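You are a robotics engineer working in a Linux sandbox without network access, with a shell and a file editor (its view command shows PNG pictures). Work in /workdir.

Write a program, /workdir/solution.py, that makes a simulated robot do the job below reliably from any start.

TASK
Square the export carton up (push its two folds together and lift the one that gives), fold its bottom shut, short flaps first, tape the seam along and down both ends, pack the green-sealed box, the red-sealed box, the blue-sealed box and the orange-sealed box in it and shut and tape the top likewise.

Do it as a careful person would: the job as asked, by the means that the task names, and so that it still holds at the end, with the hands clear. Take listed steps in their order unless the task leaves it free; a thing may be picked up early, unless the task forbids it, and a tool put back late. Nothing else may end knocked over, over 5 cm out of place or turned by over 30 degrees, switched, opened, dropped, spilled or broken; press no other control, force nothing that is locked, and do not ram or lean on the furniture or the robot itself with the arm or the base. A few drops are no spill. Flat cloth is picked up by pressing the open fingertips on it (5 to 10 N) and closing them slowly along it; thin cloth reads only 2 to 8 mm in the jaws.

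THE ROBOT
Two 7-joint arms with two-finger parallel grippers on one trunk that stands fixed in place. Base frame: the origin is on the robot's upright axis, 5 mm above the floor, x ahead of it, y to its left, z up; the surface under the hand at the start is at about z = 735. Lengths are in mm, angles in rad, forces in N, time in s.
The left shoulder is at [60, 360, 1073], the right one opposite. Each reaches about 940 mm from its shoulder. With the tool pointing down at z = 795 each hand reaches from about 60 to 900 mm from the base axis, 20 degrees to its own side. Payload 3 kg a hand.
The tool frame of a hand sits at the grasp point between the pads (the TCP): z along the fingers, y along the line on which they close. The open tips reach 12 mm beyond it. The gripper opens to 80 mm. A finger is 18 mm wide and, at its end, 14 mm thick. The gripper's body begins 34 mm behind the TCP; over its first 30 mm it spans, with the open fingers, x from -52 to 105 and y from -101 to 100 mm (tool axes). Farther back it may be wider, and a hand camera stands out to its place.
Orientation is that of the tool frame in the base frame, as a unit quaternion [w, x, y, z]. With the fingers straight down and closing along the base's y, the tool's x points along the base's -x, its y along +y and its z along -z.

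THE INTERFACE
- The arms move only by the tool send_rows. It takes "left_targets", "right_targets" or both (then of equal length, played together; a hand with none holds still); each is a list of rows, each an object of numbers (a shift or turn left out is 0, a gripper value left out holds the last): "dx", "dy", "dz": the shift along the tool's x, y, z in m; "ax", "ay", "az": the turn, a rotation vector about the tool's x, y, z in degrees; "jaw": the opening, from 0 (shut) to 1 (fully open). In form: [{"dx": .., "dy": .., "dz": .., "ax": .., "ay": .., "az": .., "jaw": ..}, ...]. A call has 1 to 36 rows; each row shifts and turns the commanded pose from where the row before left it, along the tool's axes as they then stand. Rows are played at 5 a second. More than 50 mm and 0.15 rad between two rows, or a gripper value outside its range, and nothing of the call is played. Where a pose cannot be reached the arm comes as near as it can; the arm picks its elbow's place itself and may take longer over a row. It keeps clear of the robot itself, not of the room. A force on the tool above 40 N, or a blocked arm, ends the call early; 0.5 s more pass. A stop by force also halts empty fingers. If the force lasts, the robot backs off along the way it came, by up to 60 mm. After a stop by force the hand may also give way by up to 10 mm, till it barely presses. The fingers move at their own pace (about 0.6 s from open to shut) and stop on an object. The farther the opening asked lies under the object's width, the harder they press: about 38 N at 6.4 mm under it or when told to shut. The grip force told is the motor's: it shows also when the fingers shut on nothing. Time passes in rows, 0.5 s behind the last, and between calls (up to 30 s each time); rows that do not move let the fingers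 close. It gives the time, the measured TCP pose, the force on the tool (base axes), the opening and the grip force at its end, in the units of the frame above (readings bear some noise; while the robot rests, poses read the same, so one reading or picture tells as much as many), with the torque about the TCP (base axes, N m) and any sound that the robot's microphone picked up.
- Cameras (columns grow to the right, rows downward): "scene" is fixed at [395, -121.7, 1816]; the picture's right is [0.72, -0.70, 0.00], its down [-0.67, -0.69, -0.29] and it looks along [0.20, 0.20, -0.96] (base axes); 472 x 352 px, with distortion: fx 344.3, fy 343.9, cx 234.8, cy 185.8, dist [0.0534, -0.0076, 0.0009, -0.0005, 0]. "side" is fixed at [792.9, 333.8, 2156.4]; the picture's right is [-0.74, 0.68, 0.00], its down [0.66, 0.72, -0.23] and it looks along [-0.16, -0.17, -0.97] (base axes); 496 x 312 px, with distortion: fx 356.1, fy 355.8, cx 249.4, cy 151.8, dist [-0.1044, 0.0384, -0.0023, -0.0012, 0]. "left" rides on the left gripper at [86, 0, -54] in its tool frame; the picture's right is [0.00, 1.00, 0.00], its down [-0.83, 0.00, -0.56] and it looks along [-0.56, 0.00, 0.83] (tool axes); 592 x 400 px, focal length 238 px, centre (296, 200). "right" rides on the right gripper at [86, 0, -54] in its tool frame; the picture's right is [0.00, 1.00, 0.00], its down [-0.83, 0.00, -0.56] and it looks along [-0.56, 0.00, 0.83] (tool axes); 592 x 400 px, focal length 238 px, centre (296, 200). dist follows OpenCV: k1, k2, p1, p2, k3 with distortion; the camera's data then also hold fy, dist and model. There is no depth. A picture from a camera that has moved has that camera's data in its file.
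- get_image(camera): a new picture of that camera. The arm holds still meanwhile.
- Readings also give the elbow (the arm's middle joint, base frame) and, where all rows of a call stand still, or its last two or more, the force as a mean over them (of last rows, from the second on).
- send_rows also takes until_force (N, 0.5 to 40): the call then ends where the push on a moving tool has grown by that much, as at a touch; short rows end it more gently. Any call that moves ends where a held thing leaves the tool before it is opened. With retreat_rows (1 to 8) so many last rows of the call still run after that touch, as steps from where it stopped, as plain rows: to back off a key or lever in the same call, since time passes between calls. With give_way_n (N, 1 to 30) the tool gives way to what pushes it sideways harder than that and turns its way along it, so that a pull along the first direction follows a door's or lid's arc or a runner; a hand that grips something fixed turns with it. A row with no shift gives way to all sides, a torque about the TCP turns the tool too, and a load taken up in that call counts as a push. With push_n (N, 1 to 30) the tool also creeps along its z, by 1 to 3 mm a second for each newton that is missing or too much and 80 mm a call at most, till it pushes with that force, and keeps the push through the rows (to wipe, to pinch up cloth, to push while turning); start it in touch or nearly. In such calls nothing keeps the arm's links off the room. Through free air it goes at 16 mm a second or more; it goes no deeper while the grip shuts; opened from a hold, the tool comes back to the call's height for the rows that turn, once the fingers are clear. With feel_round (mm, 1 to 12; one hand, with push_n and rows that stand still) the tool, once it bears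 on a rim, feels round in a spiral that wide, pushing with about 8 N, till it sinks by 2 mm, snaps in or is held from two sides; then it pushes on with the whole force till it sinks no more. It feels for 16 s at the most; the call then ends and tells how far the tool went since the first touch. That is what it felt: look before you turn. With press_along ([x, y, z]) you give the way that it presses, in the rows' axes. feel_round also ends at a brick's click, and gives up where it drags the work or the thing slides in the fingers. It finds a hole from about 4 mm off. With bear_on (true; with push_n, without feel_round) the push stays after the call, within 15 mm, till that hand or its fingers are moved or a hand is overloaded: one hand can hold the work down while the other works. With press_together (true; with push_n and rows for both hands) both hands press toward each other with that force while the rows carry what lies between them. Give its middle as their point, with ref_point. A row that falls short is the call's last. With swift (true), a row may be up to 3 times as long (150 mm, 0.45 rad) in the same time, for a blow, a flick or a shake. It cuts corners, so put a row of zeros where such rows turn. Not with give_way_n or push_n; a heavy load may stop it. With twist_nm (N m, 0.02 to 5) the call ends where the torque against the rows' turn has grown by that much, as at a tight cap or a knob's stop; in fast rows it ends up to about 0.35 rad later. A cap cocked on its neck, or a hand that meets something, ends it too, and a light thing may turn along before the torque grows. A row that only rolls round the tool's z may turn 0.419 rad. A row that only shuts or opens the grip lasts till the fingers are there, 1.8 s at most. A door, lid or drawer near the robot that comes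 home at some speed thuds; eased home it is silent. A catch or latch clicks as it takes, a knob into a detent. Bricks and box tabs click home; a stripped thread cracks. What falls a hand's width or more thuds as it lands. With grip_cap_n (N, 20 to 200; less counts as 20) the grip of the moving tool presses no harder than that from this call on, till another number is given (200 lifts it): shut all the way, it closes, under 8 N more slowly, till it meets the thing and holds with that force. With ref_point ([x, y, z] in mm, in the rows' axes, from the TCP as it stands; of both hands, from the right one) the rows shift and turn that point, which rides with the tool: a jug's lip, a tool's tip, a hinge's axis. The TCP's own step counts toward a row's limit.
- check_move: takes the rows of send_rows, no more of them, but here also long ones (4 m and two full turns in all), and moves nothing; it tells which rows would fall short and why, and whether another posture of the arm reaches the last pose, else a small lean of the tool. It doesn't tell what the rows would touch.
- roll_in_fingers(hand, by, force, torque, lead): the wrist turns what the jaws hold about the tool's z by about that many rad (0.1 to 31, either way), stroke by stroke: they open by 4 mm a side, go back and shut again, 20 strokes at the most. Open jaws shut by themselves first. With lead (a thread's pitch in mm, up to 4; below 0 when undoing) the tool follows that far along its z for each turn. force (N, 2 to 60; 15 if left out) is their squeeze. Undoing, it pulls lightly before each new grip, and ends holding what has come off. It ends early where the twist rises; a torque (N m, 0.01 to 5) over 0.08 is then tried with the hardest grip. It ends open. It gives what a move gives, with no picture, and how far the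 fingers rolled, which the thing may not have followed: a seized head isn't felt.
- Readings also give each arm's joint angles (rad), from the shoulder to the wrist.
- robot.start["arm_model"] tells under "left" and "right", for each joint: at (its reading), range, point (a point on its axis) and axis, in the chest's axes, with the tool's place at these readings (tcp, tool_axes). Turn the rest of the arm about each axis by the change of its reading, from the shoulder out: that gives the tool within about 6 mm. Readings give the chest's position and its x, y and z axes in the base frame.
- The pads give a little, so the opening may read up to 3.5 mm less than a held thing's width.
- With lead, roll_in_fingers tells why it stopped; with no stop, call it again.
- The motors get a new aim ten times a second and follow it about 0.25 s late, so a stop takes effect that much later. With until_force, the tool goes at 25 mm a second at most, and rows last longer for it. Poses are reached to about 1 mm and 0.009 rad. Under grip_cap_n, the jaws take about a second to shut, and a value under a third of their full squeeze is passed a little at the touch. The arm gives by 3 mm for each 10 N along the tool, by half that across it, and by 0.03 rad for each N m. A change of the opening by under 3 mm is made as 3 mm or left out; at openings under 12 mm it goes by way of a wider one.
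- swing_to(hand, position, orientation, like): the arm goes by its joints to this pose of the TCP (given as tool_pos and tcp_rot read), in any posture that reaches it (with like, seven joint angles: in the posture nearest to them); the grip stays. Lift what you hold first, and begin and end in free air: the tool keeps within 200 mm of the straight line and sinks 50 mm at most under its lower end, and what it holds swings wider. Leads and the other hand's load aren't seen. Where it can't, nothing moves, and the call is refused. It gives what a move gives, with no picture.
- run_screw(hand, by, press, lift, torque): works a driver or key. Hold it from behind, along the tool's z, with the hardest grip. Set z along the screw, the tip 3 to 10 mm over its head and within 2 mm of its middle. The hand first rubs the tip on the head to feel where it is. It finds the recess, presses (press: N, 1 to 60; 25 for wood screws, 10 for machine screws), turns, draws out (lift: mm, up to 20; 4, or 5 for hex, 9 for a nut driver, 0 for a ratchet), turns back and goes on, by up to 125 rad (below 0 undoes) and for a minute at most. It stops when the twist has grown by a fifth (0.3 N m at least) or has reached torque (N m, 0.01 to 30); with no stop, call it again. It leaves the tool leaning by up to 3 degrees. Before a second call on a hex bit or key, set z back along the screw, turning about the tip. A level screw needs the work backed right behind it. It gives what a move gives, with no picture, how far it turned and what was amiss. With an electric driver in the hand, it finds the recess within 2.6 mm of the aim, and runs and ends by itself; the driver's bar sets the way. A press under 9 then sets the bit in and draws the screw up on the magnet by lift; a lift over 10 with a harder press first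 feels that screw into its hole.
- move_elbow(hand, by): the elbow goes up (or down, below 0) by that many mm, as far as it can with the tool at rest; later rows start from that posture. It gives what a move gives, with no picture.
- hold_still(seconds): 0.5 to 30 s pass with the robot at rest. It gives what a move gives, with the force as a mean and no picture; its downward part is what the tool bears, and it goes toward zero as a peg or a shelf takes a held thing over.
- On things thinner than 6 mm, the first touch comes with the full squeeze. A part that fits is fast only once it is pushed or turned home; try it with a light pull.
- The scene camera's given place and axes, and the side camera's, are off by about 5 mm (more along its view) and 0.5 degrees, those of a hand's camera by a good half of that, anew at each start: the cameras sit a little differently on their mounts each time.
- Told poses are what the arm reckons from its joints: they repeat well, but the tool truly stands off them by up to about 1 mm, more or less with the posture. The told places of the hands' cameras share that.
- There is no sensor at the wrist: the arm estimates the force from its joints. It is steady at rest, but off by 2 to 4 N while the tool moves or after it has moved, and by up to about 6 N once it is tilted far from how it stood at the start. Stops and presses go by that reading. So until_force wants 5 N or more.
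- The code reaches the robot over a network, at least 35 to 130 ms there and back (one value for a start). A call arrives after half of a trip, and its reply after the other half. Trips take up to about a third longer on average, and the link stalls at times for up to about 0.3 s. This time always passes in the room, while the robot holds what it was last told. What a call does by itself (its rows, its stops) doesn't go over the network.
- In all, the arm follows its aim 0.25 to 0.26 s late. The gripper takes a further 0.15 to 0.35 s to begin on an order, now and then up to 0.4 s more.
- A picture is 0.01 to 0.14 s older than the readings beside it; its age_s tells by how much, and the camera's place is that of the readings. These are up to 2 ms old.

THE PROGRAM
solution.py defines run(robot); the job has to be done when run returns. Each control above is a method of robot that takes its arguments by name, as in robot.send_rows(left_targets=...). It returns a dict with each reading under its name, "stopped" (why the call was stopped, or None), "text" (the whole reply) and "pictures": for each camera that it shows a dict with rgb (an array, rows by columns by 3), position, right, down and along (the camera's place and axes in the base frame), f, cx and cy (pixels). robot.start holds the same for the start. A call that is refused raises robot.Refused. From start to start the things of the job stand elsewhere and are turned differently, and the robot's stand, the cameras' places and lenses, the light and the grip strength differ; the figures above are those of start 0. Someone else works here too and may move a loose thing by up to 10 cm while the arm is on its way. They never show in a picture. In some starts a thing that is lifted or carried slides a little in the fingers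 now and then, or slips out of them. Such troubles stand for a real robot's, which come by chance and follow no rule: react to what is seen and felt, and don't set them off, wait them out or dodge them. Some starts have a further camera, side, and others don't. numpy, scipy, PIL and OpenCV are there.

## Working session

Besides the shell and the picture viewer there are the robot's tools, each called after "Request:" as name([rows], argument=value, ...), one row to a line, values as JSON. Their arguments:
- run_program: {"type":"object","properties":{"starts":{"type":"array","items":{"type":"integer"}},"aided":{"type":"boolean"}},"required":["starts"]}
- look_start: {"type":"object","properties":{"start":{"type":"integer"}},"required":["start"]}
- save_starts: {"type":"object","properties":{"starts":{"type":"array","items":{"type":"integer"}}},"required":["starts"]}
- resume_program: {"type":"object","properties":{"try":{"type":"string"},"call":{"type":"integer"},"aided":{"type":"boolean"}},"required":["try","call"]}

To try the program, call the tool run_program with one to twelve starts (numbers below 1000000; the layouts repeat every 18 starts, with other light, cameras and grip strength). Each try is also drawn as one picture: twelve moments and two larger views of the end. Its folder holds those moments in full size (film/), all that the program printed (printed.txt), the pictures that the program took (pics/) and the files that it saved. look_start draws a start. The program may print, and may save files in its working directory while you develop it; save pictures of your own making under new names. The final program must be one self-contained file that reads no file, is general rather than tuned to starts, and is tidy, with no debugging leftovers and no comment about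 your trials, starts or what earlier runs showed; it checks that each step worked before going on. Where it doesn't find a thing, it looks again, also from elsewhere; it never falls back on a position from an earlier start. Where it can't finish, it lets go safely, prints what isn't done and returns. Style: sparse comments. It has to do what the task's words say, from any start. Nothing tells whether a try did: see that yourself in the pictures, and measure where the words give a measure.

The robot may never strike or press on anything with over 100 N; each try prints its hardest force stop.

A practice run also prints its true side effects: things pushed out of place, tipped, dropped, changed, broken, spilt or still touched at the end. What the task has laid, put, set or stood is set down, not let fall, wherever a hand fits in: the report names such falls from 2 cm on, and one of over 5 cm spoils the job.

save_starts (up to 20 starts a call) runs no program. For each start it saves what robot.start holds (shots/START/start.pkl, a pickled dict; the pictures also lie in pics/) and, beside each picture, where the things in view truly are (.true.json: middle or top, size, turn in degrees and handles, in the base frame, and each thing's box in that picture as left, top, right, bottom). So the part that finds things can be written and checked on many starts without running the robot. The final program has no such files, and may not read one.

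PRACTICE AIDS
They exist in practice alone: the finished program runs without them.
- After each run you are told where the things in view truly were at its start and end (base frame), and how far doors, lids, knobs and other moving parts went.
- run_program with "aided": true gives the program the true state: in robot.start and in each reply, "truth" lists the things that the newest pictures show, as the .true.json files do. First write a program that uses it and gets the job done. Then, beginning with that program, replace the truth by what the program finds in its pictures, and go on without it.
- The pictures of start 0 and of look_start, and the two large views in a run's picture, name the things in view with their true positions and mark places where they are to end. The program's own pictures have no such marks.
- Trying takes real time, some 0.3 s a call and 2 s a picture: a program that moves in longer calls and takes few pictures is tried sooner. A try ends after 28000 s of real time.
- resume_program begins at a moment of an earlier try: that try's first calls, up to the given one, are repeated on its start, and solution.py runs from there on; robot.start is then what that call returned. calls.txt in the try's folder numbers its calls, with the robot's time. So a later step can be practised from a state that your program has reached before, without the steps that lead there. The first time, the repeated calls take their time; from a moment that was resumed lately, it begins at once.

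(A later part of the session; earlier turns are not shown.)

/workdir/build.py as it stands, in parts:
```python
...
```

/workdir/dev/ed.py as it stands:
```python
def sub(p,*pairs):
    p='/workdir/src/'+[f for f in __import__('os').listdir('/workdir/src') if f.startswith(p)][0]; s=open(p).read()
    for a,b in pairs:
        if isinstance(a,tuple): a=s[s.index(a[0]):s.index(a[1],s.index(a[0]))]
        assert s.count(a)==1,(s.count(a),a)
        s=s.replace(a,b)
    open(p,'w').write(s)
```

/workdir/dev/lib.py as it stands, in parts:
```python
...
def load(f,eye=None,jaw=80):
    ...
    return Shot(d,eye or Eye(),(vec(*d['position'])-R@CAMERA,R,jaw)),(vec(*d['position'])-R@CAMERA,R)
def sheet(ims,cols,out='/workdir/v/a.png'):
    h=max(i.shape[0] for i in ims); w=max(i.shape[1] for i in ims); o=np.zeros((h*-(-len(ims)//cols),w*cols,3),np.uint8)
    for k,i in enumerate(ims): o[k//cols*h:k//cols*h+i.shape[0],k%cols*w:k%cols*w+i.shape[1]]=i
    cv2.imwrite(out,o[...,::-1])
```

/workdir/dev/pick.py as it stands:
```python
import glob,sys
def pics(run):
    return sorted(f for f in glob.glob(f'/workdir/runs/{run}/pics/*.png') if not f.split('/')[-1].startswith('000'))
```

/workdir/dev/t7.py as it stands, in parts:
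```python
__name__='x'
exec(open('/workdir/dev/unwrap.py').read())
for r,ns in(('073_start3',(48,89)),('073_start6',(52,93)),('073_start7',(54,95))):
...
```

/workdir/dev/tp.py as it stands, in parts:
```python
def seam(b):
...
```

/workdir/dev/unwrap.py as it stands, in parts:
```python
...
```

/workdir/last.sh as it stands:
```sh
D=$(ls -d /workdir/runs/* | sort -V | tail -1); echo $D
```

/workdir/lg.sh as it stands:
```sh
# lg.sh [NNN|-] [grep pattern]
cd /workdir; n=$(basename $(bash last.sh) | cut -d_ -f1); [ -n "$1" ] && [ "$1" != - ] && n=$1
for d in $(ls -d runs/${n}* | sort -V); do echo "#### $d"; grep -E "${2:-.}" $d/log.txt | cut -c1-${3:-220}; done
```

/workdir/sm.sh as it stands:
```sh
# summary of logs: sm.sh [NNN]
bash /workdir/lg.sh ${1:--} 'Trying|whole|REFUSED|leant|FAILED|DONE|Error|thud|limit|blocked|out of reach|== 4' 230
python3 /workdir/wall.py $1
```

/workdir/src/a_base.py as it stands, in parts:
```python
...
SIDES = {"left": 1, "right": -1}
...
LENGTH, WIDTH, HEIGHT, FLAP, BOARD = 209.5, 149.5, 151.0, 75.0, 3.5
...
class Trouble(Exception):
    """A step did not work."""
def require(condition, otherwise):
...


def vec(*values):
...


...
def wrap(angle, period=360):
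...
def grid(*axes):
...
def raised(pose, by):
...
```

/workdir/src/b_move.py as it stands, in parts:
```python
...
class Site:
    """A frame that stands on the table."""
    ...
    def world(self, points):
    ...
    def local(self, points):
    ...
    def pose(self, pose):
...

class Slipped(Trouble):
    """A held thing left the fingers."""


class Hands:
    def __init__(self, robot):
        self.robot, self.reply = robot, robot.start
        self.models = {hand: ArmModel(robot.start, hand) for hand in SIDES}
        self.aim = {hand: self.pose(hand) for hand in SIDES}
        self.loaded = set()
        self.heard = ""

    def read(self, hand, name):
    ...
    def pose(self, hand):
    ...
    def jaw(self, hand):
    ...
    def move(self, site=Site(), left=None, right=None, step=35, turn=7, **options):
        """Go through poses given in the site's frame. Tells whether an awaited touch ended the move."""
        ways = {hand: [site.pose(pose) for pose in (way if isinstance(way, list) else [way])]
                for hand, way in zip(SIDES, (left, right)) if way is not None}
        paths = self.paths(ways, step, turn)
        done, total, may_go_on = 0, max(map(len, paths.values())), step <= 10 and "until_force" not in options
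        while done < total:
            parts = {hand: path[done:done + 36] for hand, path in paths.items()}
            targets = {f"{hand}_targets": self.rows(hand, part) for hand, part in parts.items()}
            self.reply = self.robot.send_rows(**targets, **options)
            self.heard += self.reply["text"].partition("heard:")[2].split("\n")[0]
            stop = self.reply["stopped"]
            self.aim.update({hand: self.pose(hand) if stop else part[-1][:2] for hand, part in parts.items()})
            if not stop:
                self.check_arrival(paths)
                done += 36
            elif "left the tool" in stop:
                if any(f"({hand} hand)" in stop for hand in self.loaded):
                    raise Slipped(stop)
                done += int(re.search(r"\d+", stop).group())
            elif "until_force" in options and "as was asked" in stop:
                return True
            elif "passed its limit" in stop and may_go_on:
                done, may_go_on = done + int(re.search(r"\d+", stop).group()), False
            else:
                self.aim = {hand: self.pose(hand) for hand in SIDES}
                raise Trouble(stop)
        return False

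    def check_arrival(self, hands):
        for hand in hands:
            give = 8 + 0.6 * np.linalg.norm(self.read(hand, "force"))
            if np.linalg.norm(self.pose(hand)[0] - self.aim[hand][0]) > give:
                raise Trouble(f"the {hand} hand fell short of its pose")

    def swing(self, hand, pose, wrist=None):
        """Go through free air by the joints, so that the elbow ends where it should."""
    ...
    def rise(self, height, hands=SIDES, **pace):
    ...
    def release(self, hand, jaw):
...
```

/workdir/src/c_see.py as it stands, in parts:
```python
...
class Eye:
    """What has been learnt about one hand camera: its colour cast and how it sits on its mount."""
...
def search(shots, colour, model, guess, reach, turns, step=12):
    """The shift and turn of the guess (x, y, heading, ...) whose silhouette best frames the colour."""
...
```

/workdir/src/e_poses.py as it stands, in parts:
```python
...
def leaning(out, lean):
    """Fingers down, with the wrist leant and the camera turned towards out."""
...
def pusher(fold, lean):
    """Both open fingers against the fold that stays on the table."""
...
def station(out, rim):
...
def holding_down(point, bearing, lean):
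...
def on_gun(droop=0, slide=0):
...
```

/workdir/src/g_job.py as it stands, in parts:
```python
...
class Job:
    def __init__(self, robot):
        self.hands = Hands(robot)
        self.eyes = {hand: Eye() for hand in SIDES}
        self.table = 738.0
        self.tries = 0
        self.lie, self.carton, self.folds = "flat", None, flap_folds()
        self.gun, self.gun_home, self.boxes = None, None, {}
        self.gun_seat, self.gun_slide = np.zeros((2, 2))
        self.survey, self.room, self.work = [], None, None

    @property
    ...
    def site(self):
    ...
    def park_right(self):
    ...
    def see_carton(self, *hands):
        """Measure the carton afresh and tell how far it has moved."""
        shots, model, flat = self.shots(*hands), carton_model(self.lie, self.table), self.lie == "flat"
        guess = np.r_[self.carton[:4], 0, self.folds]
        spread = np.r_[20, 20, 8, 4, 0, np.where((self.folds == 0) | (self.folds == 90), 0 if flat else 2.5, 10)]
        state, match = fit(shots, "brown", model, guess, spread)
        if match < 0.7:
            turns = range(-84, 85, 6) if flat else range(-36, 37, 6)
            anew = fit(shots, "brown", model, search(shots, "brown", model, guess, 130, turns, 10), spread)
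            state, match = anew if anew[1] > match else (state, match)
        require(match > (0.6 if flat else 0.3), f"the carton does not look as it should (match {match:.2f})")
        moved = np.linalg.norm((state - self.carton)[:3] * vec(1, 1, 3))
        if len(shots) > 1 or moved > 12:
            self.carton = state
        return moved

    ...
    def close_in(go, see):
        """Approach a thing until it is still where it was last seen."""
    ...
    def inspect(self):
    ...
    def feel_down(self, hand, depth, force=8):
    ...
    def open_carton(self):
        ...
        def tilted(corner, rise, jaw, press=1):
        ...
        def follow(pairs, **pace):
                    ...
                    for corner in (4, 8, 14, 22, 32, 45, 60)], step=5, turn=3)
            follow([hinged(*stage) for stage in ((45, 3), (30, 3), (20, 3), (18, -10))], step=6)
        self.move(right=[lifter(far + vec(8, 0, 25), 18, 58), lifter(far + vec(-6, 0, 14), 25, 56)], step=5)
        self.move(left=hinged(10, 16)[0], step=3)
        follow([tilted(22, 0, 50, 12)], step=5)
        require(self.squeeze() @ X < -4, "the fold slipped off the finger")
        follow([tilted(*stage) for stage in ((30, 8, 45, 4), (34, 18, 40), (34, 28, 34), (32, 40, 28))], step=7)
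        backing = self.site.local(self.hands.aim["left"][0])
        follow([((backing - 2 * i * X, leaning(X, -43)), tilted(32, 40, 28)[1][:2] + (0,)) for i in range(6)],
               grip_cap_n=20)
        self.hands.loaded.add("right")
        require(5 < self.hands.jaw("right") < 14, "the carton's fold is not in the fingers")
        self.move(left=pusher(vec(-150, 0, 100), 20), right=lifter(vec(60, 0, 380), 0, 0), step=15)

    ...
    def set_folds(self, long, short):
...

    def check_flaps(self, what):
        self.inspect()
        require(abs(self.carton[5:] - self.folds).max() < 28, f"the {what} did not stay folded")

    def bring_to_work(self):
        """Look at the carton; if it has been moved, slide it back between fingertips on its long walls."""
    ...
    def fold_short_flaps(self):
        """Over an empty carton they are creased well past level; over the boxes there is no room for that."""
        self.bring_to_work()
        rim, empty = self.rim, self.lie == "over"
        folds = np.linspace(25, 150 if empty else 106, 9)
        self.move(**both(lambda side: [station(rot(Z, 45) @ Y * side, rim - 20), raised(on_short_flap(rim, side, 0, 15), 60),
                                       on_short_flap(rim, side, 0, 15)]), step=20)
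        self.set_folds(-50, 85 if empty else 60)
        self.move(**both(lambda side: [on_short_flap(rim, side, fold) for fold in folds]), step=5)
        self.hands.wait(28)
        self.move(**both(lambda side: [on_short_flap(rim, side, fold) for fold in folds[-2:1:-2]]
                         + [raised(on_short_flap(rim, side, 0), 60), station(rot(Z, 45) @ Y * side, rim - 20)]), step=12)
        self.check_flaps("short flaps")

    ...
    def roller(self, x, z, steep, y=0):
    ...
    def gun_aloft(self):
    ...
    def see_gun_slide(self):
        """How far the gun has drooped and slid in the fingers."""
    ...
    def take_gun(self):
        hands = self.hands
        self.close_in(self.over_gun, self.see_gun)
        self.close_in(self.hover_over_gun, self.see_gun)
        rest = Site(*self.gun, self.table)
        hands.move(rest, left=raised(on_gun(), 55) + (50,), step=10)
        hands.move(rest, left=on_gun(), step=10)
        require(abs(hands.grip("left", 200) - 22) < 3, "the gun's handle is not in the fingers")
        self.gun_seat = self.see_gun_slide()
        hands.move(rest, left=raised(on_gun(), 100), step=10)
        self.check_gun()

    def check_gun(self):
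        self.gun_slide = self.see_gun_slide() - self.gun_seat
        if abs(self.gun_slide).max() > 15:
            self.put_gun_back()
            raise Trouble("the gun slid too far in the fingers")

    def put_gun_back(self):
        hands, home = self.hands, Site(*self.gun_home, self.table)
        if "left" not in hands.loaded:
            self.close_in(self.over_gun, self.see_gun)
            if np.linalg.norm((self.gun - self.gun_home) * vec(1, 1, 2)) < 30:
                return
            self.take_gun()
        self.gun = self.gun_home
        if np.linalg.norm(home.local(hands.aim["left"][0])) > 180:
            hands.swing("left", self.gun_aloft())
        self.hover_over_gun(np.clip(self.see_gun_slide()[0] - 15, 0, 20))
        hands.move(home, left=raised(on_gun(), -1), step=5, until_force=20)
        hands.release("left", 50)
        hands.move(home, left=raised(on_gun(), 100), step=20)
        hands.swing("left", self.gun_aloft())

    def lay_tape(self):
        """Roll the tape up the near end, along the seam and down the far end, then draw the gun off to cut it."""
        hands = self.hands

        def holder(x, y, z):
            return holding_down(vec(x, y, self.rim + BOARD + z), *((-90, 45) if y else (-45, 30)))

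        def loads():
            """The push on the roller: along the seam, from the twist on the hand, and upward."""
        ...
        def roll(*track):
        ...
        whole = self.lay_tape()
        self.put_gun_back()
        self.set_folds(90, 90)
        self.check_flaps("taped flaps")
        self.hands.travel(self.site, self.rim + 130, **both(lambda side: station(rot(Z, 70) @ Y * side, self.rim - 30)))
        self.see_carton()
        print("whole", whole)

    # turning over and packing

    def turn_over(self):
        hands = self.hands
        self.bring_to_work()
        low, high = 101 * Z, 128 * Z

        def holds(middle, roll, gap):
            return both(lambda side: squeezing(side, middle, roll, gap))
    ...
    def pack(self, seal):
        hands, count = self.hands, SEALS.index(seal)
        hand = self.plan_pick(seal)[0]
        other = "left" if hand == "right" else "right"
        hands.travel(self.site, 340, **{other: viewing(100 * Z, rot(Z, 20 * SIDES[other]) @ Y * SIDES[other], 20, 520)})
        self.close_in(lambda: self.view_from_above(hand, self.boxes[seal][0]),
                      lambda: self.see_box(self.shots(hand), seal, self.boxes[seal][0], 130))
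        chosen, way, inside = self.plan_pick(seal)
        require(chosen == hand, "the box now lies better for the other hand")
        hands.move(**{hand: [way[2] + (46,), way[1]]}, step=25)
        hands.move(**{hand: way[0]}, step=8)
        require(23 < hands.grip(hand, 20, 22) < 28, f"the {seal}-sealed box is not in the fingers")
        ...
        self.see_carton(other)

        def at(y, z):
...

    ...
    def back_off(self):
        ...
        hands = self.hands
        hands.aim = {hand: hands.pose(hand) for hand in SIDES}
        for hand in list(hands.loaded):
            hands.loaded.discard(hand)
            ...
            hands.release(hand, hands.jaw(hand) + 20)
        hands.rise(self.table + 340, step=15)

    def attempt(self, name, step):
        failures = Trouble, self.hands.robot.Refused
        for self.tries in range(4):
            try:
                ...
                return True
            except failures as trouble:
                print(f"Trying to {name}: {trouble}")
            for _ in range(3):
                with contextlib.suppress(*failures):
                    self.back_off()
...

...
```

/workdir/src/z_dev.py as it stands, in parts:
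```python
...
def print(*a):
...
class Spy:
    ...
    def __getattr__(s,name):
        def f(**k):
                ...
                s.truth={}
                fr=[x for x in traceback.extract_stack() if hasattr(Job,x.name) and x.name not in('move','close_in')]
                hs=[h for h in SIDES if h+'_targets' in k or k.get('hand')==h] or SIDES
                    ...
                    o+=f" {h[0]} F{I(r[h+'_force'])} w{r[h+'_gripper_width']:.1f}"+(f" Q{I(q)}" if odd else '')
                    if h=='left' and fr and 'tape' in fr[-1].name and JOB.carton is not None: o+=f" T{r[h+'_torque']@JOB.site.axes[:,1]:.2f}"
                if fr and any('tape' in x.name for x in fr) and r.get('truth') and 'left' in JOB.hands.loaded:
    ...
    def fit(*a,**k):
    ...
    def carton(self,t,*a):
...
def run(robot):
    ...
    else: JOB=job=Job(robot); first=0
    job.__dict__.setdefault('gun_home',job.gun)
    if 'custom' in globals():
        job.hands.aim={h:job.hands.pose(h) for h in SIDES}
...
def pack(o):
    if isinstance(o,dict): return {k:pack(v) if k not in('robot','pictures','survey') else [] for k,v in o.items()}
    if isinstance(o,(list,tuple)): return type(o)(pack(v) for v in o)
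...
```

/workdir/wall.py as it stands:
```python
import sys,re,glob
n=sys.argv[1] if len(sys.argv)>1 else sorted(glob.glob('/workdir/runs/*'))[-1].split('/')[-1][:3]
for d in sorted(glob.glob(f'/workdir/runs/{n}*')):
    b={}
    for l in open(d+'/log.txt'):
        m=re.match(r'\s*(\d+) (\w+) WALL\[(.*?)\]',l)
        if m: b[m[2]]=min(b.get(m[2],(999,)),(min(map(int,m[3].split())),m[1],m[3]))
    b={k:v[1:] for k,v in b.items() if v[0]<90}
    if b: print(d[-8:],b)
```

```bash
cd /workdir && cat > /tmp/e.py <<'EOF'
exec(open('/workdir/dev/ed.py').read())
sub('b',
('''            elif "left the tool" in stop:
                if any(f"({hand} hand)" in stop for hand in self.loaded):
                    raise Slipped(stop)
                done''','''            elif "left the tool" in stop and not any(f"({hand} hand)" in stop for hand in self.loaded):
                done'''),
('''class Slipped(Trouble):
    """A held thing left the fingers."""


''',''))
sub('g',
('''        self.gun_seat, self.gun_slide = np.zeros((2, 2))
''','''        self.gun_seat, self.gun_slide = np.zeros((2, 2))
        self.holds_gun, self.tape_laid = False, False
'''),
(('''        guess = np.r_[self.carton[:4], 0, self.folds]
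''','''        require(match > (0.6 if flat'''),
'''        guesses = [np.r_[self.carton[:4], 0, self.folds]] + [self.carton] * (not self.folded())

        def fitted(guess):
            square = abs(wrap(guess[5:], 90)) < 5
            return fit(shots, "brown", model, guess, np.r_[20, 20, 8, 4, 0, np.where(square, 0 if flat else 2.5, 10)])

        state, match = max(map(fitted, guesses), key=lambda found: found[1])
        if flat:
            guesses += [np.r_[self.carton[:3], corner, 0, self.folds] for corner in (12, 24, 36, 50)]
        reach, turns = (260, range(-84, 85, 6)) if flat else (130, range(-36, 37, 6))
        for guess in guesses:
            if match < 0.7:
                anew = fitted(search(shots, "brown", model, guess, reach, turns, 10))
                state, match = anew if anew[1] > match else (state, match)
'''),
('''    def check_flaps(self, what):
        self.inspect()
        require(abs(self.carton[5:] - self.folds).max() < 28, f"the {what} did not stay folded")
''','''    def folded(self):
        return abs(self.carton[5:] - self.folds).max() < 28

    def check_flaps(self, what):
        self.inspect()
        require(self.folded(), f"the {what} did not stay folded")
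'''),
(('''        follow([((backing - 2''','''        self.move(left=pusher(vec(-150'''),
'''        pinch = tilted(32, 40, 28)[1][:2] + (0,)
        follow([((backing - 2 * i * X, leaning(X, -43)), pinch) for i in range(6)], grip_cap_n=20)
        self.hands.loaded.add("right")
        self.move(right=raised(pinch, 25), step=3)
        require(5 < self.hands.jaw("right") < 22, "the carton's fold is not in the fingers")
'''),
('150 if empty else 106','150 if empty else 98'),
('''        hands.move(**{hand: [way[2] + (46,), way[1]]}, step=25)
''','''        hands.swing(hand, way[3])
        hands.move(**{hand: [way[2] + (46,), way[1]]}, step=25)
'''),
('''        rest = Site(*self.gun, self.table)
        hands.move(rest, left=raised(on_gun(), 55)''','''        rest = Site(*self.gun, self.table)
        self.gun_home = self.gun_home if self.tries else self.gun
        hands.move(rest, left=raised(on_gun(), 55)'''),
('''        self.gun_seat = self.see_gun_slide()
''','''        self.holds_gun, self.gun_seat = True, self.see_gun_slide()
'''),
(('''        if abs(self.gun_slide).max() > 15:''','''
    def put_gun_back'''),'''        require(abs(self.gun_slide).max() < 15, "the gun slid too far in the fingers")
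'''),
('''        if "left" not in hands.loaded:
''','''        if not self.holds_gun:
'''),
('''        hands.release("left", 50)
''','''        self.holds_gun = False
        hands.release("left", 50)
'''),
(('''    def lay_tape(self):''','''    # turning over and packing'''),
'''    def roll(self, *track, step=3):
        """Take the roller through places (x, z, steep) in the plane of the seam."""
        self.move(left=[self.roller(*place) for place in track], step=step, turn=2)

    def stick(self, place, inward):
        """Roll to the place; dab it harder and harder unless the tape is heard to unroll."""
        for dab in (0, 5, 7, 9, 11):
            self.roll(place + dab * inward, step=45 if dab else 3)
            heard, self.hands.heard = self.hands.heard, ""
            require("snap" not in heard, "the tape tore")
            if "rip" in heard:
                return True
        return False

    def tape_wall(self, end, depths, steep):
        def twist():
            return self.hands.read("left", "torque") @ self.site.axes[:, 1]

        free = twist()
        for x in end * np.arange(122.5, 110, -1.5):
            self.roll((x, depths[0], steep))
            if end * (free - twist()) > 0.25:
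                break
        for z in depths:
            require(self.stick(vec(x, z, steep), -end * X), "the tape does not stick to the carton's end")
            self.roll((x, z, steep))

    def tape_seam(self, places, z, free):
        """Keep up the roller's push along the seam, and give the height at which it ends."""
        stuck = [True]
        for x in places:
            stuck.append(self.stick(vec(x, z, np.interp(x, (-96, -55, 96), (95, 86, 43))), vec(0, -0.6, 0)))
            require(any(stuck[-2:]), "the tape does not stick to the seam")
            z += np.clip(0.3 * (self.hands.read("left", "force")[2] - free - 7.5), -1.5, 1.5)
        return z

    def draw_gun_off(self):
        place, turn = self.hands.aim["left"]
        if abs(self.site.local(place)[1]) < 80 and turn[2, 2] > -0.5:
            off = 8 * np.sign(self.site.local(place)[0])
            self.hands.move(left=[(place + self.site.axes @ shift, turn) for shift in ((off, 0, 8), (off, 120, 45))], step=12)
            self.move(left=self.roller(0, 60, 90, 125), step=15)

    def lay_tape(self):
        """Roll the tape up the near end, along the seam and down the far end, then draw the gun off to cut it."""
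        hands, places = self.hands, np.linspace(-96, 96, 12)

        def holder(x, y, z):
            return holding_down(vec(x, y, self.rim + BOARD + z), *((-90, 45) if y else (-45, 30)))

        def get_ready():
            hands.swing("left", self.site.pose(self.roller(-135, 60, 90, 125)))
            self.move(right=station(-Y, self.rim))

        self.close_in(get_ready, lambda: self.see_carton("right"))
        self.check_gun()
        self.move(right=holder(40, 0, 80))
        self.move(right=holder(40, 0, -9), step=8)
        self.set_folds(90, 90)
        self.move(left=[self.roller(-135, 20, 90, 110), self.roller(-132, -20, 92, 60), self.roller(-128, -56, 95)], step=15)
        hands.heard = ""
        self.roll((-124, -56, 95))
        self.tape_wall(-1, (-56, -32, -12), 95)
        self.roll((-119, 6, 95), (-112, 13, 95), (-101, 13, 95))
        free = hands.read("left", "force")[2]
        z = self.tape_seam(places[:3], 7, free)
        self.move(right=[holder(40, 0, 40), holder(0, -62, 25)], step=15)
        self.move(right=holder(0, -62, -9), step=5)
        self.tape_seam(places[3:], z, free)
        self.roll((102, 13, 42), (114, 13, 42), (123, 4, 42), (124, -12, 42))
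        self.tape_wall(1, (-12, -32, -54), 42)
        self.draw_gun_off()
        self.move(right=[holder(0, -62, 20), station(-Y, self.rim)], step=15)

    def tape(self):
        if not self.tape_laid:
            self.bring_to_work()
            self.take_gun()
            self.hands.swing("left", self.gun_aloft())
            self.lay_tape()
            self.tape_laid = True
        self.put_gun_back()
        self.tape_laid = False
        self.check_flaps("taped flaps")

'''),
(('''        for hand in list(hands.loaded):''','''        hands.rise(self.table + 340'''),
'''        self.holds_gun &= hands.jaw("left") > 15
        if self.holds_gun:
            self.draw_gun_off()
            hands.rise(self.table + 340, ["right"], step=15)
            self.park_right()
            self.put_gun_back()
        for hand in list(hands.loaded):
            hands.loaded.discard(hand)
            if hands.jaw(hand) > 2:
                self.feel_down(hand, hands.aim[hand][0][2] - self.table - 25)
            hands.release(hand, hands.jaw(hand) + 20)
'''))
sub('z',
("if h=='left' and fr and 'tape' in fr[-1].name","if h=='left' and any('lay_tape' in x.name for x in fr)"),
("x.name not in('move','close_in')","x.name not in('move','close_in','roll')"),
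("    job.__dict__.setdefault('gun_home',job.gun)\n","    for k,v in dict(gun_home=job.gun,holds_gun=False,tape_laid=False).items(): job.__dict__.setdefault(k,v)\n"))
EOF
python3 /tmp/e.py && sed -i 's/|thud|/|thud|crack|/' sm.sh && python3 build.py from=069_start4:9 last=9 retry
```

```text
resume 069_start4 call 155
```

Request:
resume_program(try="069_start4", call=155, aided=true)

```text
start 4: the program ran to its end; ended at 512 s after 95 calls; force stops 0; side effects: none; picture: runs/084_start4/film.png
truly, at the start (base frame, mm): green-sealed box middle [700.0, -343.0, 810.0], turned 34.0 degrees; export carton inside top [524.0, 155.0, 821.0], turned -155.0 degrees; red-sealed box middle [670.0, -293.0, 810.0], turned 34.0 degrees; blue-sealed box middle [636.0, -246.0, 810.0], turned 34.0 degrees; orange-sealed box middle [606.0, -197.0, 810.0], turned 34.0 degrees; ribbed foam stand middle [652.0, -270.0, 760.0], turned 34.0 degrees; export carton left wall middle [581.0, 104.0, 751.0], turned to 2.0 degrees (shut 90.0, open 0.0); export carton left bottom flap middle [534.0, 204.0, 751.0], turned to 0.0 degrees (shut 90.0, open 0.0); export carton back top flap middle [465.0, -75.0, 754.0], turned to 0.0 degrees (shut 90.0, open 0.0); export carton front bottom flap middle [505.0, 195.0, 745.0], turned to 0.0 degrees (shut 90.0, open 0.0); export carton right top flap middle [436.0, -84.0, 747.0], turned to -0.0 degrees (shut 90.0, open 0.0); export carton left top flap middle [627.0, 4.0, 751.0], turned to 0.0 degrees (shut 90.0, open 0.0); export carton front top flap middle [601.0, -12.0, 745.0], turned to 0.0 degrees (shut 90.0, open 0.0); export carton back wall middle [417.0, 29.0, 754.0], turned to 178.0 degrees (shut 90.0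, open 0.0); export carton back bottom flap middle [369.0, 132.0, 754.0], turned to 0.0 degrees (shut 90.0, open 0.0)
truly, at the end (base frame, mm): export carton middle [398.0, -31.0, 894.0], turned -25.0 degrees; green-sealed box middle [700.0, -343.0, 810.0], turned 34.0 degrees; export carton inside top [430.0, 39.0, 964.0], turned -25.0 degrees; red-sealed box middle [670.0, -293.0, 810.0], turned 34.0 degrees; blue-sealed box middle [636.0, -246.0, 810.0], turned 34.0 degrees; orange-sealed box middle [606.0, -197.0, 810.0], turned 34.0 degrees; export carton front bottom flap middle [414.0, 4.0, 970.0], turned to 90.3 degrees (shut 90.0, open 0.0); export carton right bottom flap middle [495.0, 10.0, 966.0], turned to 90.1 degrees (shut 90.0, open 0.0); export carton left bottom flap middle [370.0, 67.0, 966.0], turned to 90.0 degrees (shut 90.0, open 0.0); export carton back bottom flap middle [450.0, 73.0, 970.0], turned to 90.3 degrees (shut 90.0, open 0.0); export carton right wall middle [529.0, -7.0, 894.0], turned to 88.6 degrees (shut 90.0, open 0.0); export carton left wall middle [335.0, 84.0, 894.0], turned to 88.6 degrees (shut 90.0, open 0.0); export carton front top flap middle [398.0, -30.0, 781.0], turned to 1.4 degrees (shut 90.0, open 0.0); export carton right top flap middle [529.0, -7.0, 784.0], turned to -0.0 degrees (shut 90.0, open 0.0); export carton left top flap middle [336.0, 83.0, 784.0], turned to 1.3 degrees (shut 90.0, open 0.0); export carton back top flap middle [466.0, 107.0, 781.0], turned to 0.2 degrees (shut 90.0, open 0.0)
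truly, parts that move: export carton left wall turns from 90 (shut) to 0 (open) degrees: 2 at the start, 2 to 88.6 on the way, 88.6 at the end; export carton left bottom flap turns from 90 (shut) to 0 (open) degrees: 0 at the start, 0 to 90.1 on the way, 90 at the end; export carton back top flap turns from 90 (shut) to 0 (open) degrees: 0 at the start, 0 to 1.8 on the way, 0.2 at the end; export carton front bottom flap turns from 90 (shut) to 0 (open) degrees: 0 at the start, 0 to 90.3 on the way, 90.3 at the end; export carton right top flap turns from 90 (shut) to 0 (open) degrees: -0 at the start, -0 to -0 on the way, -0 at the end; export carton left top flap turns from 90 (shut) to 0 (open) degrees: 0 at the start, 0 to 1.4 on the way, 1.3 at the end; export carton front top flap turns from 90 (shut) to 0 (open) degrees: 0 at the start, -0.9 to 5.4 on the way, 1.4 at the end; export carton back wall turns from 90 (shut) to 0 (open) degrees: 178 at the start, 91.4 to 178 on the way, 91.4 at the end
```

```bash
cd /workdir && bash lg.sh - . 150 | sed 's/ yaw-\?0 / /' | tail -n +16
```

```text
  172 tape swing l F[0 0 -2] w22.0 c[0 -1 2] 50 50 88 88 in[1 0 0] 
  173 lay_tape swing l F[-2 1 -4] w22.0 T-0.06 c[0 -1 2] 50 50 88 88 in[0 0 -7] gun[-133 120 62] st91 
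  174 lay_tape r F[-1 -1 -1] w79.8 c[0 -1 2] 50 50 88 88 in[0 0 -7] gun[-134 120 61] st90 
* see_carton p7 m0.93 [447.9  35.7 -27.1  88.8   0. ] [45 80 52 80 0 1 0 1] err [-0.2  4.5 -0.1] th89 z152.1 bb50 fb50 lb88 rb88
  177 lay_tape r F[-2 0 0] w79.8 c[0 -1 2] 50 50 88 88 in[0 0 -6] gun[-135 120 62] st90 
  178 lay_tape r F[-1 1 19] w79.1 c[1 -4 2] yaw1  in[0 0 -7] gun[-137 120 61] st89 
  179 lay_tape l F[-2 1 -4] w22.0 T-0.09 c[1 -5 2]  in[0 0 -7] gun[-131 1 -54] st94 
  180 lay_tape l F[-2 1 -4] w22.0 T-0.10 c[1 -5 2]  in[0 0 -6] gun[-124 1 -53] st95 
  181 tape_wall l F[-2 1 -4] w22.0 T-0.06 c[1 -5 2]  in[0 0 -7] gun[-123 1 -53] st95 
  182 tape_wall l F[-3 1 -4] w22.0 T-0.09 c[1 -4 2]  in[1 0 -7] gun[-123 0 -54] st94 
  183 tape_wall l F[-3 2 -4] w22.0 T0.04 c[1 -4 2]  in[0 0 -7] gun[-121 0 -54] st94 
  184 tape_wall l F[-4 2 -4] w22.0 T0.19 c[1 -4 2]  in[0 -1 -7] gun[-120 0 -54] st94 
  185 stick l F[-4 2 -4] w22.0 T0.26 c[1 -4 2]  in[0 0 -7] gun[-120 0 -54] st94 
  186 stick l F[-6 3 -4] w22.1 T0.63 c[1 -5 2]  in[0 0 -7] gun[-120 0 -55] st93  heard: rip
  187 tape_wall l F[-2 2 -4] w22.0 T0.17 c[1 -5 2]  in[0 0 -6] gun[-121 0 -54] st94 
  188 stick l F[-3 2 -4] w22.0 T0.38 c[1 -5 2]  in[0 0 -7] gun[-120 0 -30] st94 
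  189 stick l F[-5 3 -4] w22.2 T0.70 c[1 -5 2] yaw1  in[0 1 -7] gun[-120 0 -31] st93  heard: rip
  190 tape_wall l F[-2 1 -4] w22.2 T0.11 c[1 -5 2]  in[1 0 -6] gun[-120 1 -30] st94 
  191 stick l F[-2 1 -3] w22.1 T0.27 c[1 -5 2] yaw1  in[0 0 -7] gun[-120 0 -10] st94 
  192 stick l F[-5 3 -3] w22.2 T0.70 c[1 -5 2] yaw1  in[1 0 -7] gun[-121 0 -12] st93  heard: rip
  193 tape_wall l F[-1 1 -3] w22.1 T0.18 c[1 -5 2] yaw1  in[1 0 -7] gun[-120 0 -11] st94 
  194 lay_tape l F[-2 2 -4] w22.0 T-0.14 c[1 -5 2] yaw1  in[1 0 -7] gun[-101 0 15] st95 
  195 stick l F[-2 2 4] w22.0 T-0.36 c[1 -5 2] yaw1  in[1 0 -7] gun[-96 0 11] st95  heard: rip
  196 stick l F[-2 1 4] w22.0 T-0.25 c[1 -5 2] yaw1  in[1 0 -7] gun[-77 1 11] st91  heard: rip
  197 stick l F[-3 0 4] w22.0 T-0.04 c[1 -5 2] yaw1  in[0 -1 -7] gun[-59 0 12] st88  heard: rip
  198 lay_tape r F[0 3 -1] w79.8 c[0 -5 2]  in[0 0 -7] gun[-58 0 12] st88 
  199 lay_tape r F[0 0 24] w79.8 c[0 -5 2]  in[0 0 -7] gun[-59 0 12] st88 
  200 stick l F[-2 0 4] w22.0 T0.05 c[0 -5 2]  in[1 0 -6] gun[-42 1 12] st83  heard: rip
  201 stick l F[-2 0 3] w22.0 T0.07 c[1 -6 2]  in[1 0 -7] gun[-25 0 11] st78  heard: rip
  202 stick l F[-2 2 4] w22.0 T0.20 c[1 -7 1] yaw1  in[1 -1 -6] gun[-9 1 11] st73  heard: rip
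  203 stick l F[-2 1 3] w22.0 T0.24 c[1 -7 1] yaw1  in[1 0 -7] gun[9 0 11] st68  heard: rip
  204 stick l F[-2 0 3] w22.0 T0.46 c[1 -7 1] yaw1  in[1 0 -7] gun[26 0 11] st63  heard: rip
  205 stick l F[-2 0 3] w22.0 T0.30 c[1 -7 1] yaw1  in[1 1 -7] gun[42 0 12] st57  heard: rip
  206 stick l F[-2 0 1] w22.0 T0.31 c[1 -7 1] yaw1  in[1 0 -7] gun[60 -1 11] st52  heard: rip
  207 stick l F[-2 1 0] w22.0 T0.45 c[1 -7 1] yaw1  in[1 0 -7] gun[77 -1 11] st47  heard: rip
  208 stick l F[-2 1 3] w22.0 T0.59 c[1 -7 1] yaw1  in[0 1 -7] gun[94 -1 12] st42  heard: rip
  209 lay_tape l F[-2 0 -4] w22.0 Q[12 68 29 25 45 111 -46] T-0.28 c[1 -7 1] yaw1  in[2 1 -7] gun[110 0 12] st42  left hand out of reach, approached a
Trying to tape the bottom: the left hand fell short of its pose
  210 draw_gun_off l F[-2 0 -4] w22.0 Q[12 68 30 25 44 111 -46]  left hand out of reach, approached as far as the arm can: row 1 (row 1: the arm is st
  211 draw_gun_off l F[-2 1 -4] w22.0 Q[12 67 32 27 42 110 -46]  left hand out of reach, approached as far as the arm can: row 1 (row 1: the arm is st
  212 draw_gun_off l F[-2 0 -3] w22.0 Q[11 68 34 26 41 111 -45]  left hand out of reach, approached as far as the arm can: row 1 (row 1: the arm is st
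  213 stations r F[-1 2 1] w79.8 c[1 -1 2] yaw1  in[1 0 -6] gun[111 0 12] st42 
Trying to tape the bottom: the right hand fell short of its pose
  214 draw_gun_off l F[-1 0 -4] w22.0 Q[11 68 36 26 39 110 -45]  left hand out of reach, approached as far as the arm can: row 1 (row 1: the arm is st
  215 draw_gun_off l F[-1 0 -4] w22.0 Q[10 68 38 27 37 109 -45]  left hand out of reach, approached as far as the arm can: row 1 (row 1: the arm is st
  216 draw_gun_off l F[-1 0 -4] w22.0 Q[10 68 39 26 36 110 -45]  left hand out of reach, approached as far as the arm can: row 1 (row 1: the arm is st
  217 stations r F[-1 3 0] w79.8 c[1 -1 2] yaw1  in[1 0 -7] gun[111 -2 14] st42 
  218 stations swing r F[0 1 0] w79.8 c[1 -1 2] yaw1  in[1 1 -6] gun[110 -1 15] st42 
  219 stations swing l F[-1 0 -2] w22.0 c[-15 6 2] yaw2  in[1 -1 -6]  heard: snap
  220 stations l F[-1 0 2] w79.5 r F[0 0 0] w79.8 c[-15 -1 2] yaw2  in[138 129 -311] gun[-32 162 -104] st-159  heard: thud
* see_carton p10 m0.76 [432.1  39.1 -25.4  89.1   0. ] [77 84 77 84 3 4 3 4] err [-0.4  0.7 -0.3] th89 z152.0 
  223 stations r F[2 0 0] w79.8 c[0 -1 2]  in[139 129 -310] gun[-9 168 -106] st-160 
  224 stations l F[0 1 1] w79.5 c[0 -1 2]  in[143 108 -308] gun[-8 167 -106] st-160 
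  225 stations l F[0 0 1] w79.5 r F[0 -1 1] w79.8 c[0 -1 2]  in[143 108 -309] gun[-8 167 -106] st-160 
* see_carton p12 m0.71 [432.1  39.4 -25.7  88.9   0. ] [90 90 90 90 3 3 2 4] err [-0.6  1.  -0.6] th89 z152.0 
  228 over_gun swing l F[0 0 1] w79.5 c[1 -1 2] yaw1  
  229 over_gun l F[0 0 1] w79.5 c[0 -1 2] yaw1  in[-322 130 -185] gun[-9 166 -106] st-160 
* see_gun p13 m0.08 [660.  407.8  14.8] err [ 293.5 -115.6  -38.2] z27.8
Trying to tape the bottom: the tape gun is not in view
  231 park_right swing r F[0 0 2] w79.8 
  232 park_right r F[1 0 1] w79.8 
  233 put_gun_back swing l F[0 0 2] w79.5 
  235 hover_over_gun swing l F[0 0 4] w79.5 
  236 put_gun_back l F[-2 0 3] w79.5 
  237 put_gun_back l F[-2 0 3] w49.5 
  238 put_gun_back l F[0 1 2] w49.5 
  239 put_gun_back swing l F[2 0 2] w49.5 
  240 back_off l F[0 0 1] w49.5 
  241 stations l F[0 0 1] w49.5 
  242 stations swing l F[0 2 1] w49.5 
  243 stations swing r F[0 1 -1] w79.8 
  244 stations l F[0 1 0] w79.5 r F[0 1 -1] w79.8 
* see_carton p16 m0.80 [431.9  38.6 -27.3  88.8   0. ] [90 90 90 90 3 2 2 1] err [-0.4  0.2 -2.3] th89 z152.0 
  247 over_gun swing l F[-1 -1 2] w79.5 
  248 over_gun l F[-2 -1 1] w79.5 
* see_gun p17 m0.10 [660.  407.8  14.8] err [ 293.5 -115.6  -38.2] z27.8
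Trying to tape the bottom: the tape gun is not in view
  250 back_off l F[-1 -1 1] w79.5 
FAILED tape the bottom
```

```bash
cd /workdir && cat dev/lib.py | head -40; cat > /tmp/g.py <<'EOF'
__name__='x'
exec(open('/workdir/dev/unwrap.py').read())
p=pics('084_start4'); print(p[:6])
e=Eye(); shot=load(p[2],e)[0]
import pickle
d=pickle.load(open('/workdir/runs/084_start4/state9.pkl','rb'))[2]
S=Site(659.5,406.1,14.8,d['table'])
ims=[]
for z in (29,56):
    P=S.world(grid(np.arange(-60,180,.4),np.arange(80,-80,-.4),(z,))).reshape(600,400,3).transpose(1,0,2)
    im=np.uint8(np.clip(np.stack([shot.at(shot.rgb[...,k],P) for k in range(3)],-1),0,255)).copy()
    for x in range(-40,180,20): cv2.line(im,(int((x+60)/.4),0),(int((x+60)/.4),8),(255,255,0)); cv2.putText(im,str(x),(int((x+60)/.4)-10,20),0,.35,(255,255,0))
    for y in range(-60,80,20): cv2.putText(im,str(y),(570,int((80-y)/.4)+4),0,.35,(255,255,0))
    cv2.circle(im,(int((141.5+60)/.4),int((80+50.5)/.4)),int(11/.4),(0,255,0))
    ims.append(im)
cv2.imwrite('/workdir/v/a.png',np.hstack(ims)[...,::-1])
EOF
python3 /tmp/g.py
```

```text
import sys,glob,json,pickle,time,os
for f in sorted(glob.glob('/workdir/src/[a-g]_*.py')): exec(open(f).read())
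np.set_printoptions(precision=1,suppress=True,linewidth=220)
def load(f,eye=None,jaw=80):
    d=json.load(open(f[:-4]+'.json')); d=d.get('camera',d) if isinstance(d.get('camera'),dict) else d
    d['rgb']=cv2.imread(f)[...,::-1]
    A=np.c_[d['right'],d['down'],d['along']]; T=np.c_[Y,vec(-.829,0,-.559),vec(-.559,0,.829)]; R=A@T.T
    return Shot(d,eye or Eye(),(vec(*d['position'])-R@CAMERA,R,jaw)),(vec(*d['position'])-R@CAMERA,R)
def sheet(ims,cols,out='/workdir/v/a.png'):
    h=max(i.shape[0] for i in ims); w=max(i.shape[1] for i in ims); o=np.zeros((h*-(-len(ims)//cols),w*cols,3),np.uint8)
    for k,i in enumerate(ims): o[k//cols*h:k//cols*h+i.shape[0],k%cols*w:k%cols*w+i.shape[1]]=i
    cv2.imwrite(out,o[...,::-1])
['/workdir/runs/084_start4/pics/191_right.png', '/workdir/runs/084_start4/pics/195_left.png', '/workdir/runs/084_start4/pics/196_right.png', '/workdir/runs/084_start4/pics/199_left.png', '/workdir/runs/084_start4/pics/201_left.png', '/workdir/runs/084_start4/pics/205_left.png']
```

View /workdir/v/a.png

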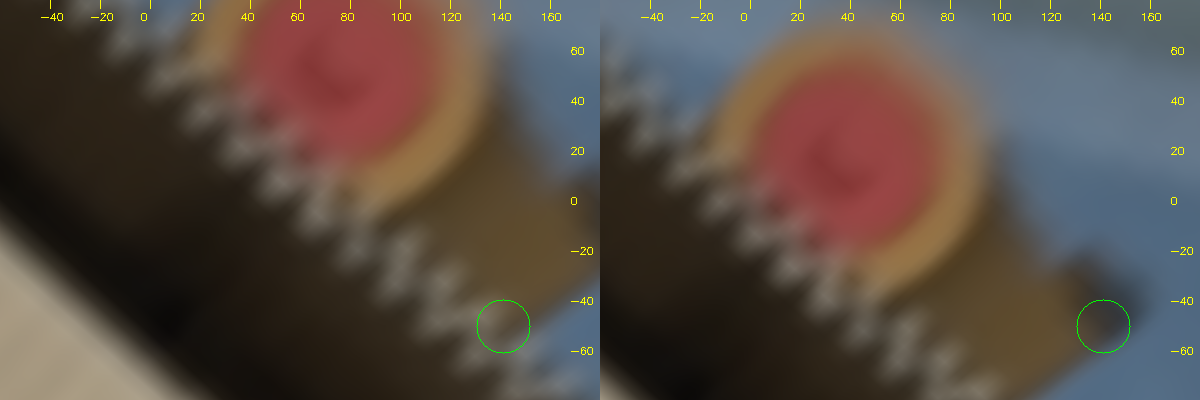

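```bash
cd /workdir && sed -i 's/load(p\[2\]/load(p[3]/' /tmp/g.py && python3 /tmp/g.py >/dev/null
```

```text
(no output)
```

View /workdir/v/a.png

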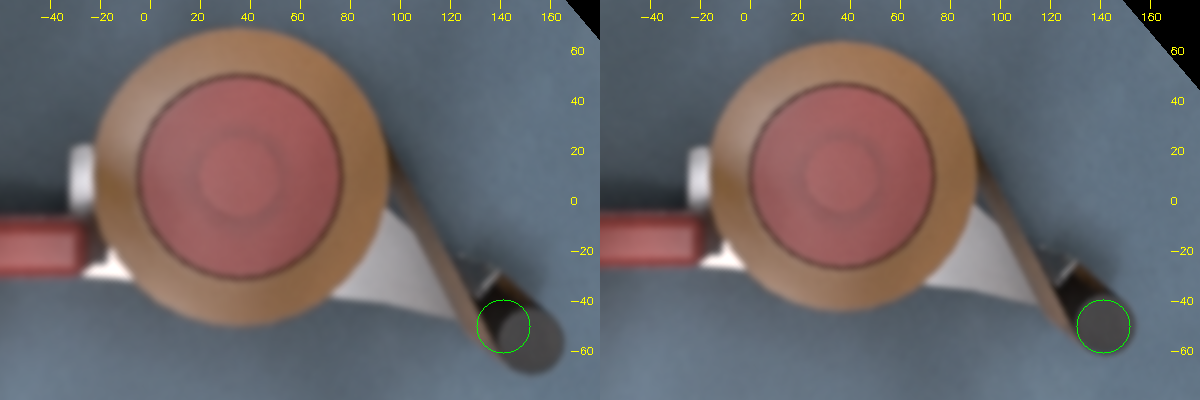

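```bash
cd /workdir && cat > /tmp/e.py <<'EOF'
exec(open('/workdir/dev/ed.py').read())
sub('b',
('''                self.aim = {hand: self.pose(hand) for hand in SIDES}
                raise Trouble(stop)
        return False
''','''                self.halt(stop)
        return False

    def halt(self, reason):
        self.aim = {hand: self.pose(hand) for hand in SIDES}
        raise Trouble(reason)
'''),
('raise Trouble(f"the {hand} hand fell short of its pose")','self.halt(f"the {hand} hand fell short of its pose")'))
sub('g',
('off = 8 * np.sign','off = 5 * np.sign'),('(off, 0, 8), (off, 120, 45)','(off, 20, 10), (off, 120, 45)'),
('(95, 86, 43)','(95, 86, 56)'),
('self.roll((102, 13, 42), (114, 13, 42), (123, 4, 42), (124, -12, 42))','self.roll((102, 13, 56), (114, 13, 56), (123, 4, 54), (124, -12, 52))'),
('(-12, -32, -54), 42)','(-12, -32, -52), 52)'),
(('''        hands.aim = {hand: hands.pose(hand) for hand in SIDES}
        self.holds_gun &=''','''        for hand in list(hands.loaded)'''),
'''        if self.holds_gun and hands.jaw("left") > 15:
            with contextlib.suppress(*self.failures):
                self.draw_gun_off()
                self.park_right()
                self.put_gun_back()
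        self.holds_gun = False
'''),
('''        failures = Trouble, self.hands.robot.Refused
''',''),('except failures','except self.failures'),('suppress(*failures)','suppress(*self.failures)'),
('''        self.tries = 0
''','''        self.tries, self.failures = 0, (Trouble, robot.Refused)
'''))
sub('z',("('robot','pictures','survey')","('robot','pictures','survey','failures')"),
("    if 'custom' in globals():","    job.failures=Trouble,robot.Refused\n    if 'custom' in globals():"))
EOF
python3 /tmp/e.py && python3 build.py from=069_start4:9 last=9 retry
```

```text
resume 069_start4 call 155
```

Request:
resume_program(try="069_start4", call=155, aided=true)

```text
start 4: the program ran to its end; ended at 666 s after 185 calls; force stops 0; side effects: none; picture: runs/085_start4/film.png
truly, at the start (base frame, mm): green-sealed box middle [700.0, -343.0, 810.0], turned 34.0 degrees; export carton inside top [524.0, 155.0, 821.0], turned -155.0 degrees; red-sealed box middle [670.0, -293.0, 810.0], turned 34.0 degrees; blue-sealed box middle [636.0, -246.0, 810.0], turned 34.0 degrees; orange-sealed box middle [606.0, -197.0, 810.0], turned 34.0 degrees; ribbed foam stand middle [652.0, -270.0, 760.0], turned 34.0 degrees; export carton left wall middle [581.0, 104.0, 751.0], turned to 2.0 degrees (shut 90.0, open 0.0); export carton left bottom flap middle [534.0, 204.0, 751.0], turned to 0.0 degrees (shut 90.0, open 0.0); export carton back top flap middle [465.0, -75.0, 754.0], turned to 0.0 degrees (shut 90.0, open 0.0); export carton front bottom flap middle [505.0, 195.0, 745.0], turned to 0.0 degrees (shut 90.0, open 0.0); export carton right top flap middle [436.0, -84.0, 747.0], turned to -0.0 degrees (shut 90.0, open 0.0); export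 carton left top flap middle [627.0, 4.0, 751.0], turned to 0.0 degrees (shut 90.0, open 0.0); export carton front top flap middle [601.0, -12.0, 745.0], turned to 0.0 degrees (shut 90.0, open 0.0); export carton back wall middle [417.0, 29.0, 754.0], turned to 178.0 degrees (shut 90.0, open 0.0); export carton back bottom flap middle [369.0, 132.0, 754.0], turned to 0.0 degrees (shut 90.0, open 0.0)
truly, at the end (base frame, mm): export carton middle [396.0, -18.0, 894.0], turned -28.0 degrees; green-sealed box middle [700.0, -343.0, 810.0], turned 34.0 degrees; export carton inside top [432.0, 50.0, 964.0], turned -28.0 degrees; red-sealed box middle [670.0, -293.0, 810.0], turned 34.0 degrees; blue-sealed box middle [636.0, -246.0, 810.0], turned 34.0 degrees; orange-sealed box middle [606.0, -197.0, 810.0], turned 34.0 degrees; export carton front bottom flap middle [414.0, 16.0, 970.0], turned to 90.3 degrees (shut 90.0, open 0.0); export carton right bottom flap middle [494.0, 18.0, 966.0], turned to 89.9 degrees (shut 90.0, open 0.0); export carton left bottom flap middle [372.0, 81.0, 966.0], turned to 89.9 degrees (shut 90.0, open 0.0); export carton back bottom flap middle [453.0, 83.0, 970.0], turned to 90.2 degrees (shut 90.0, open 0.0); export carton right wall middle [528.0, 0.0, 894.0], turned to 88.8 degrees (shut 90.0, open 0.0); export carton left wall middle [339.0, 99.0, 894.0], turned to 88.8 degrees (shut 90.0, open 0.0); export carton front top flap middle [396.0, -17.0, 781.0], turned to 0.9 degrees (shut 90.0, open 0.0); export carton right top flap middle [528.0, -1.0, 784.0], turned to 0.0 degrees (shut 90.0, open 0.0); export carton left top flap middle [339.0, 99.0, 784.0], turned to 1.3 degrees (shut 90.0, open 0.0); export carton back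 top flap middle [470.0, 116.0, 781.0], turned to 1.2 degrees (shut 90.0, open 0.0)
truly, parts that move: export carton left wall turns from 90 (shut) to 0 (open) degrees: 2 at the start, 2 to 88.8 on the way, 88.8 at the end; export carton left bottom flap turns from 90 (shut) to 0 (open) degrees: 0 at the start, 0 to 90.1 on the way, 89.9 at the end; export carton back top flap turns from 90 (shut) to 0 (open) degrees: 0 at the start, 0 to 1.6 on the way, 1.2 at the end; export carton front bottom flap turns from 90 (shut) to 0 (open) degrees: 0 at the start, 0 to 90.3 on the way, 90.3 at the end; export carton right top flap turns from 90 (shut) to 0 (open) degrees: -0 at the start, -0 to -0 on the way, 0 at the end; export carton left top flap turns from 90 (shut) to 0 (open) degrees: 0 at the start, 0 to 1.4 on the way, 1.3 at the end; export carton front top flap turns from 90 (shut) to 0 (open) degrees: 0 at the start, 0 to 3.8 on the way, 0.9 at the end; export carton back wall turns from 90 (shut) to 0 (open) degrees: 178 at the start, 91.2 to 178 on the way, 91.2 at the end
```

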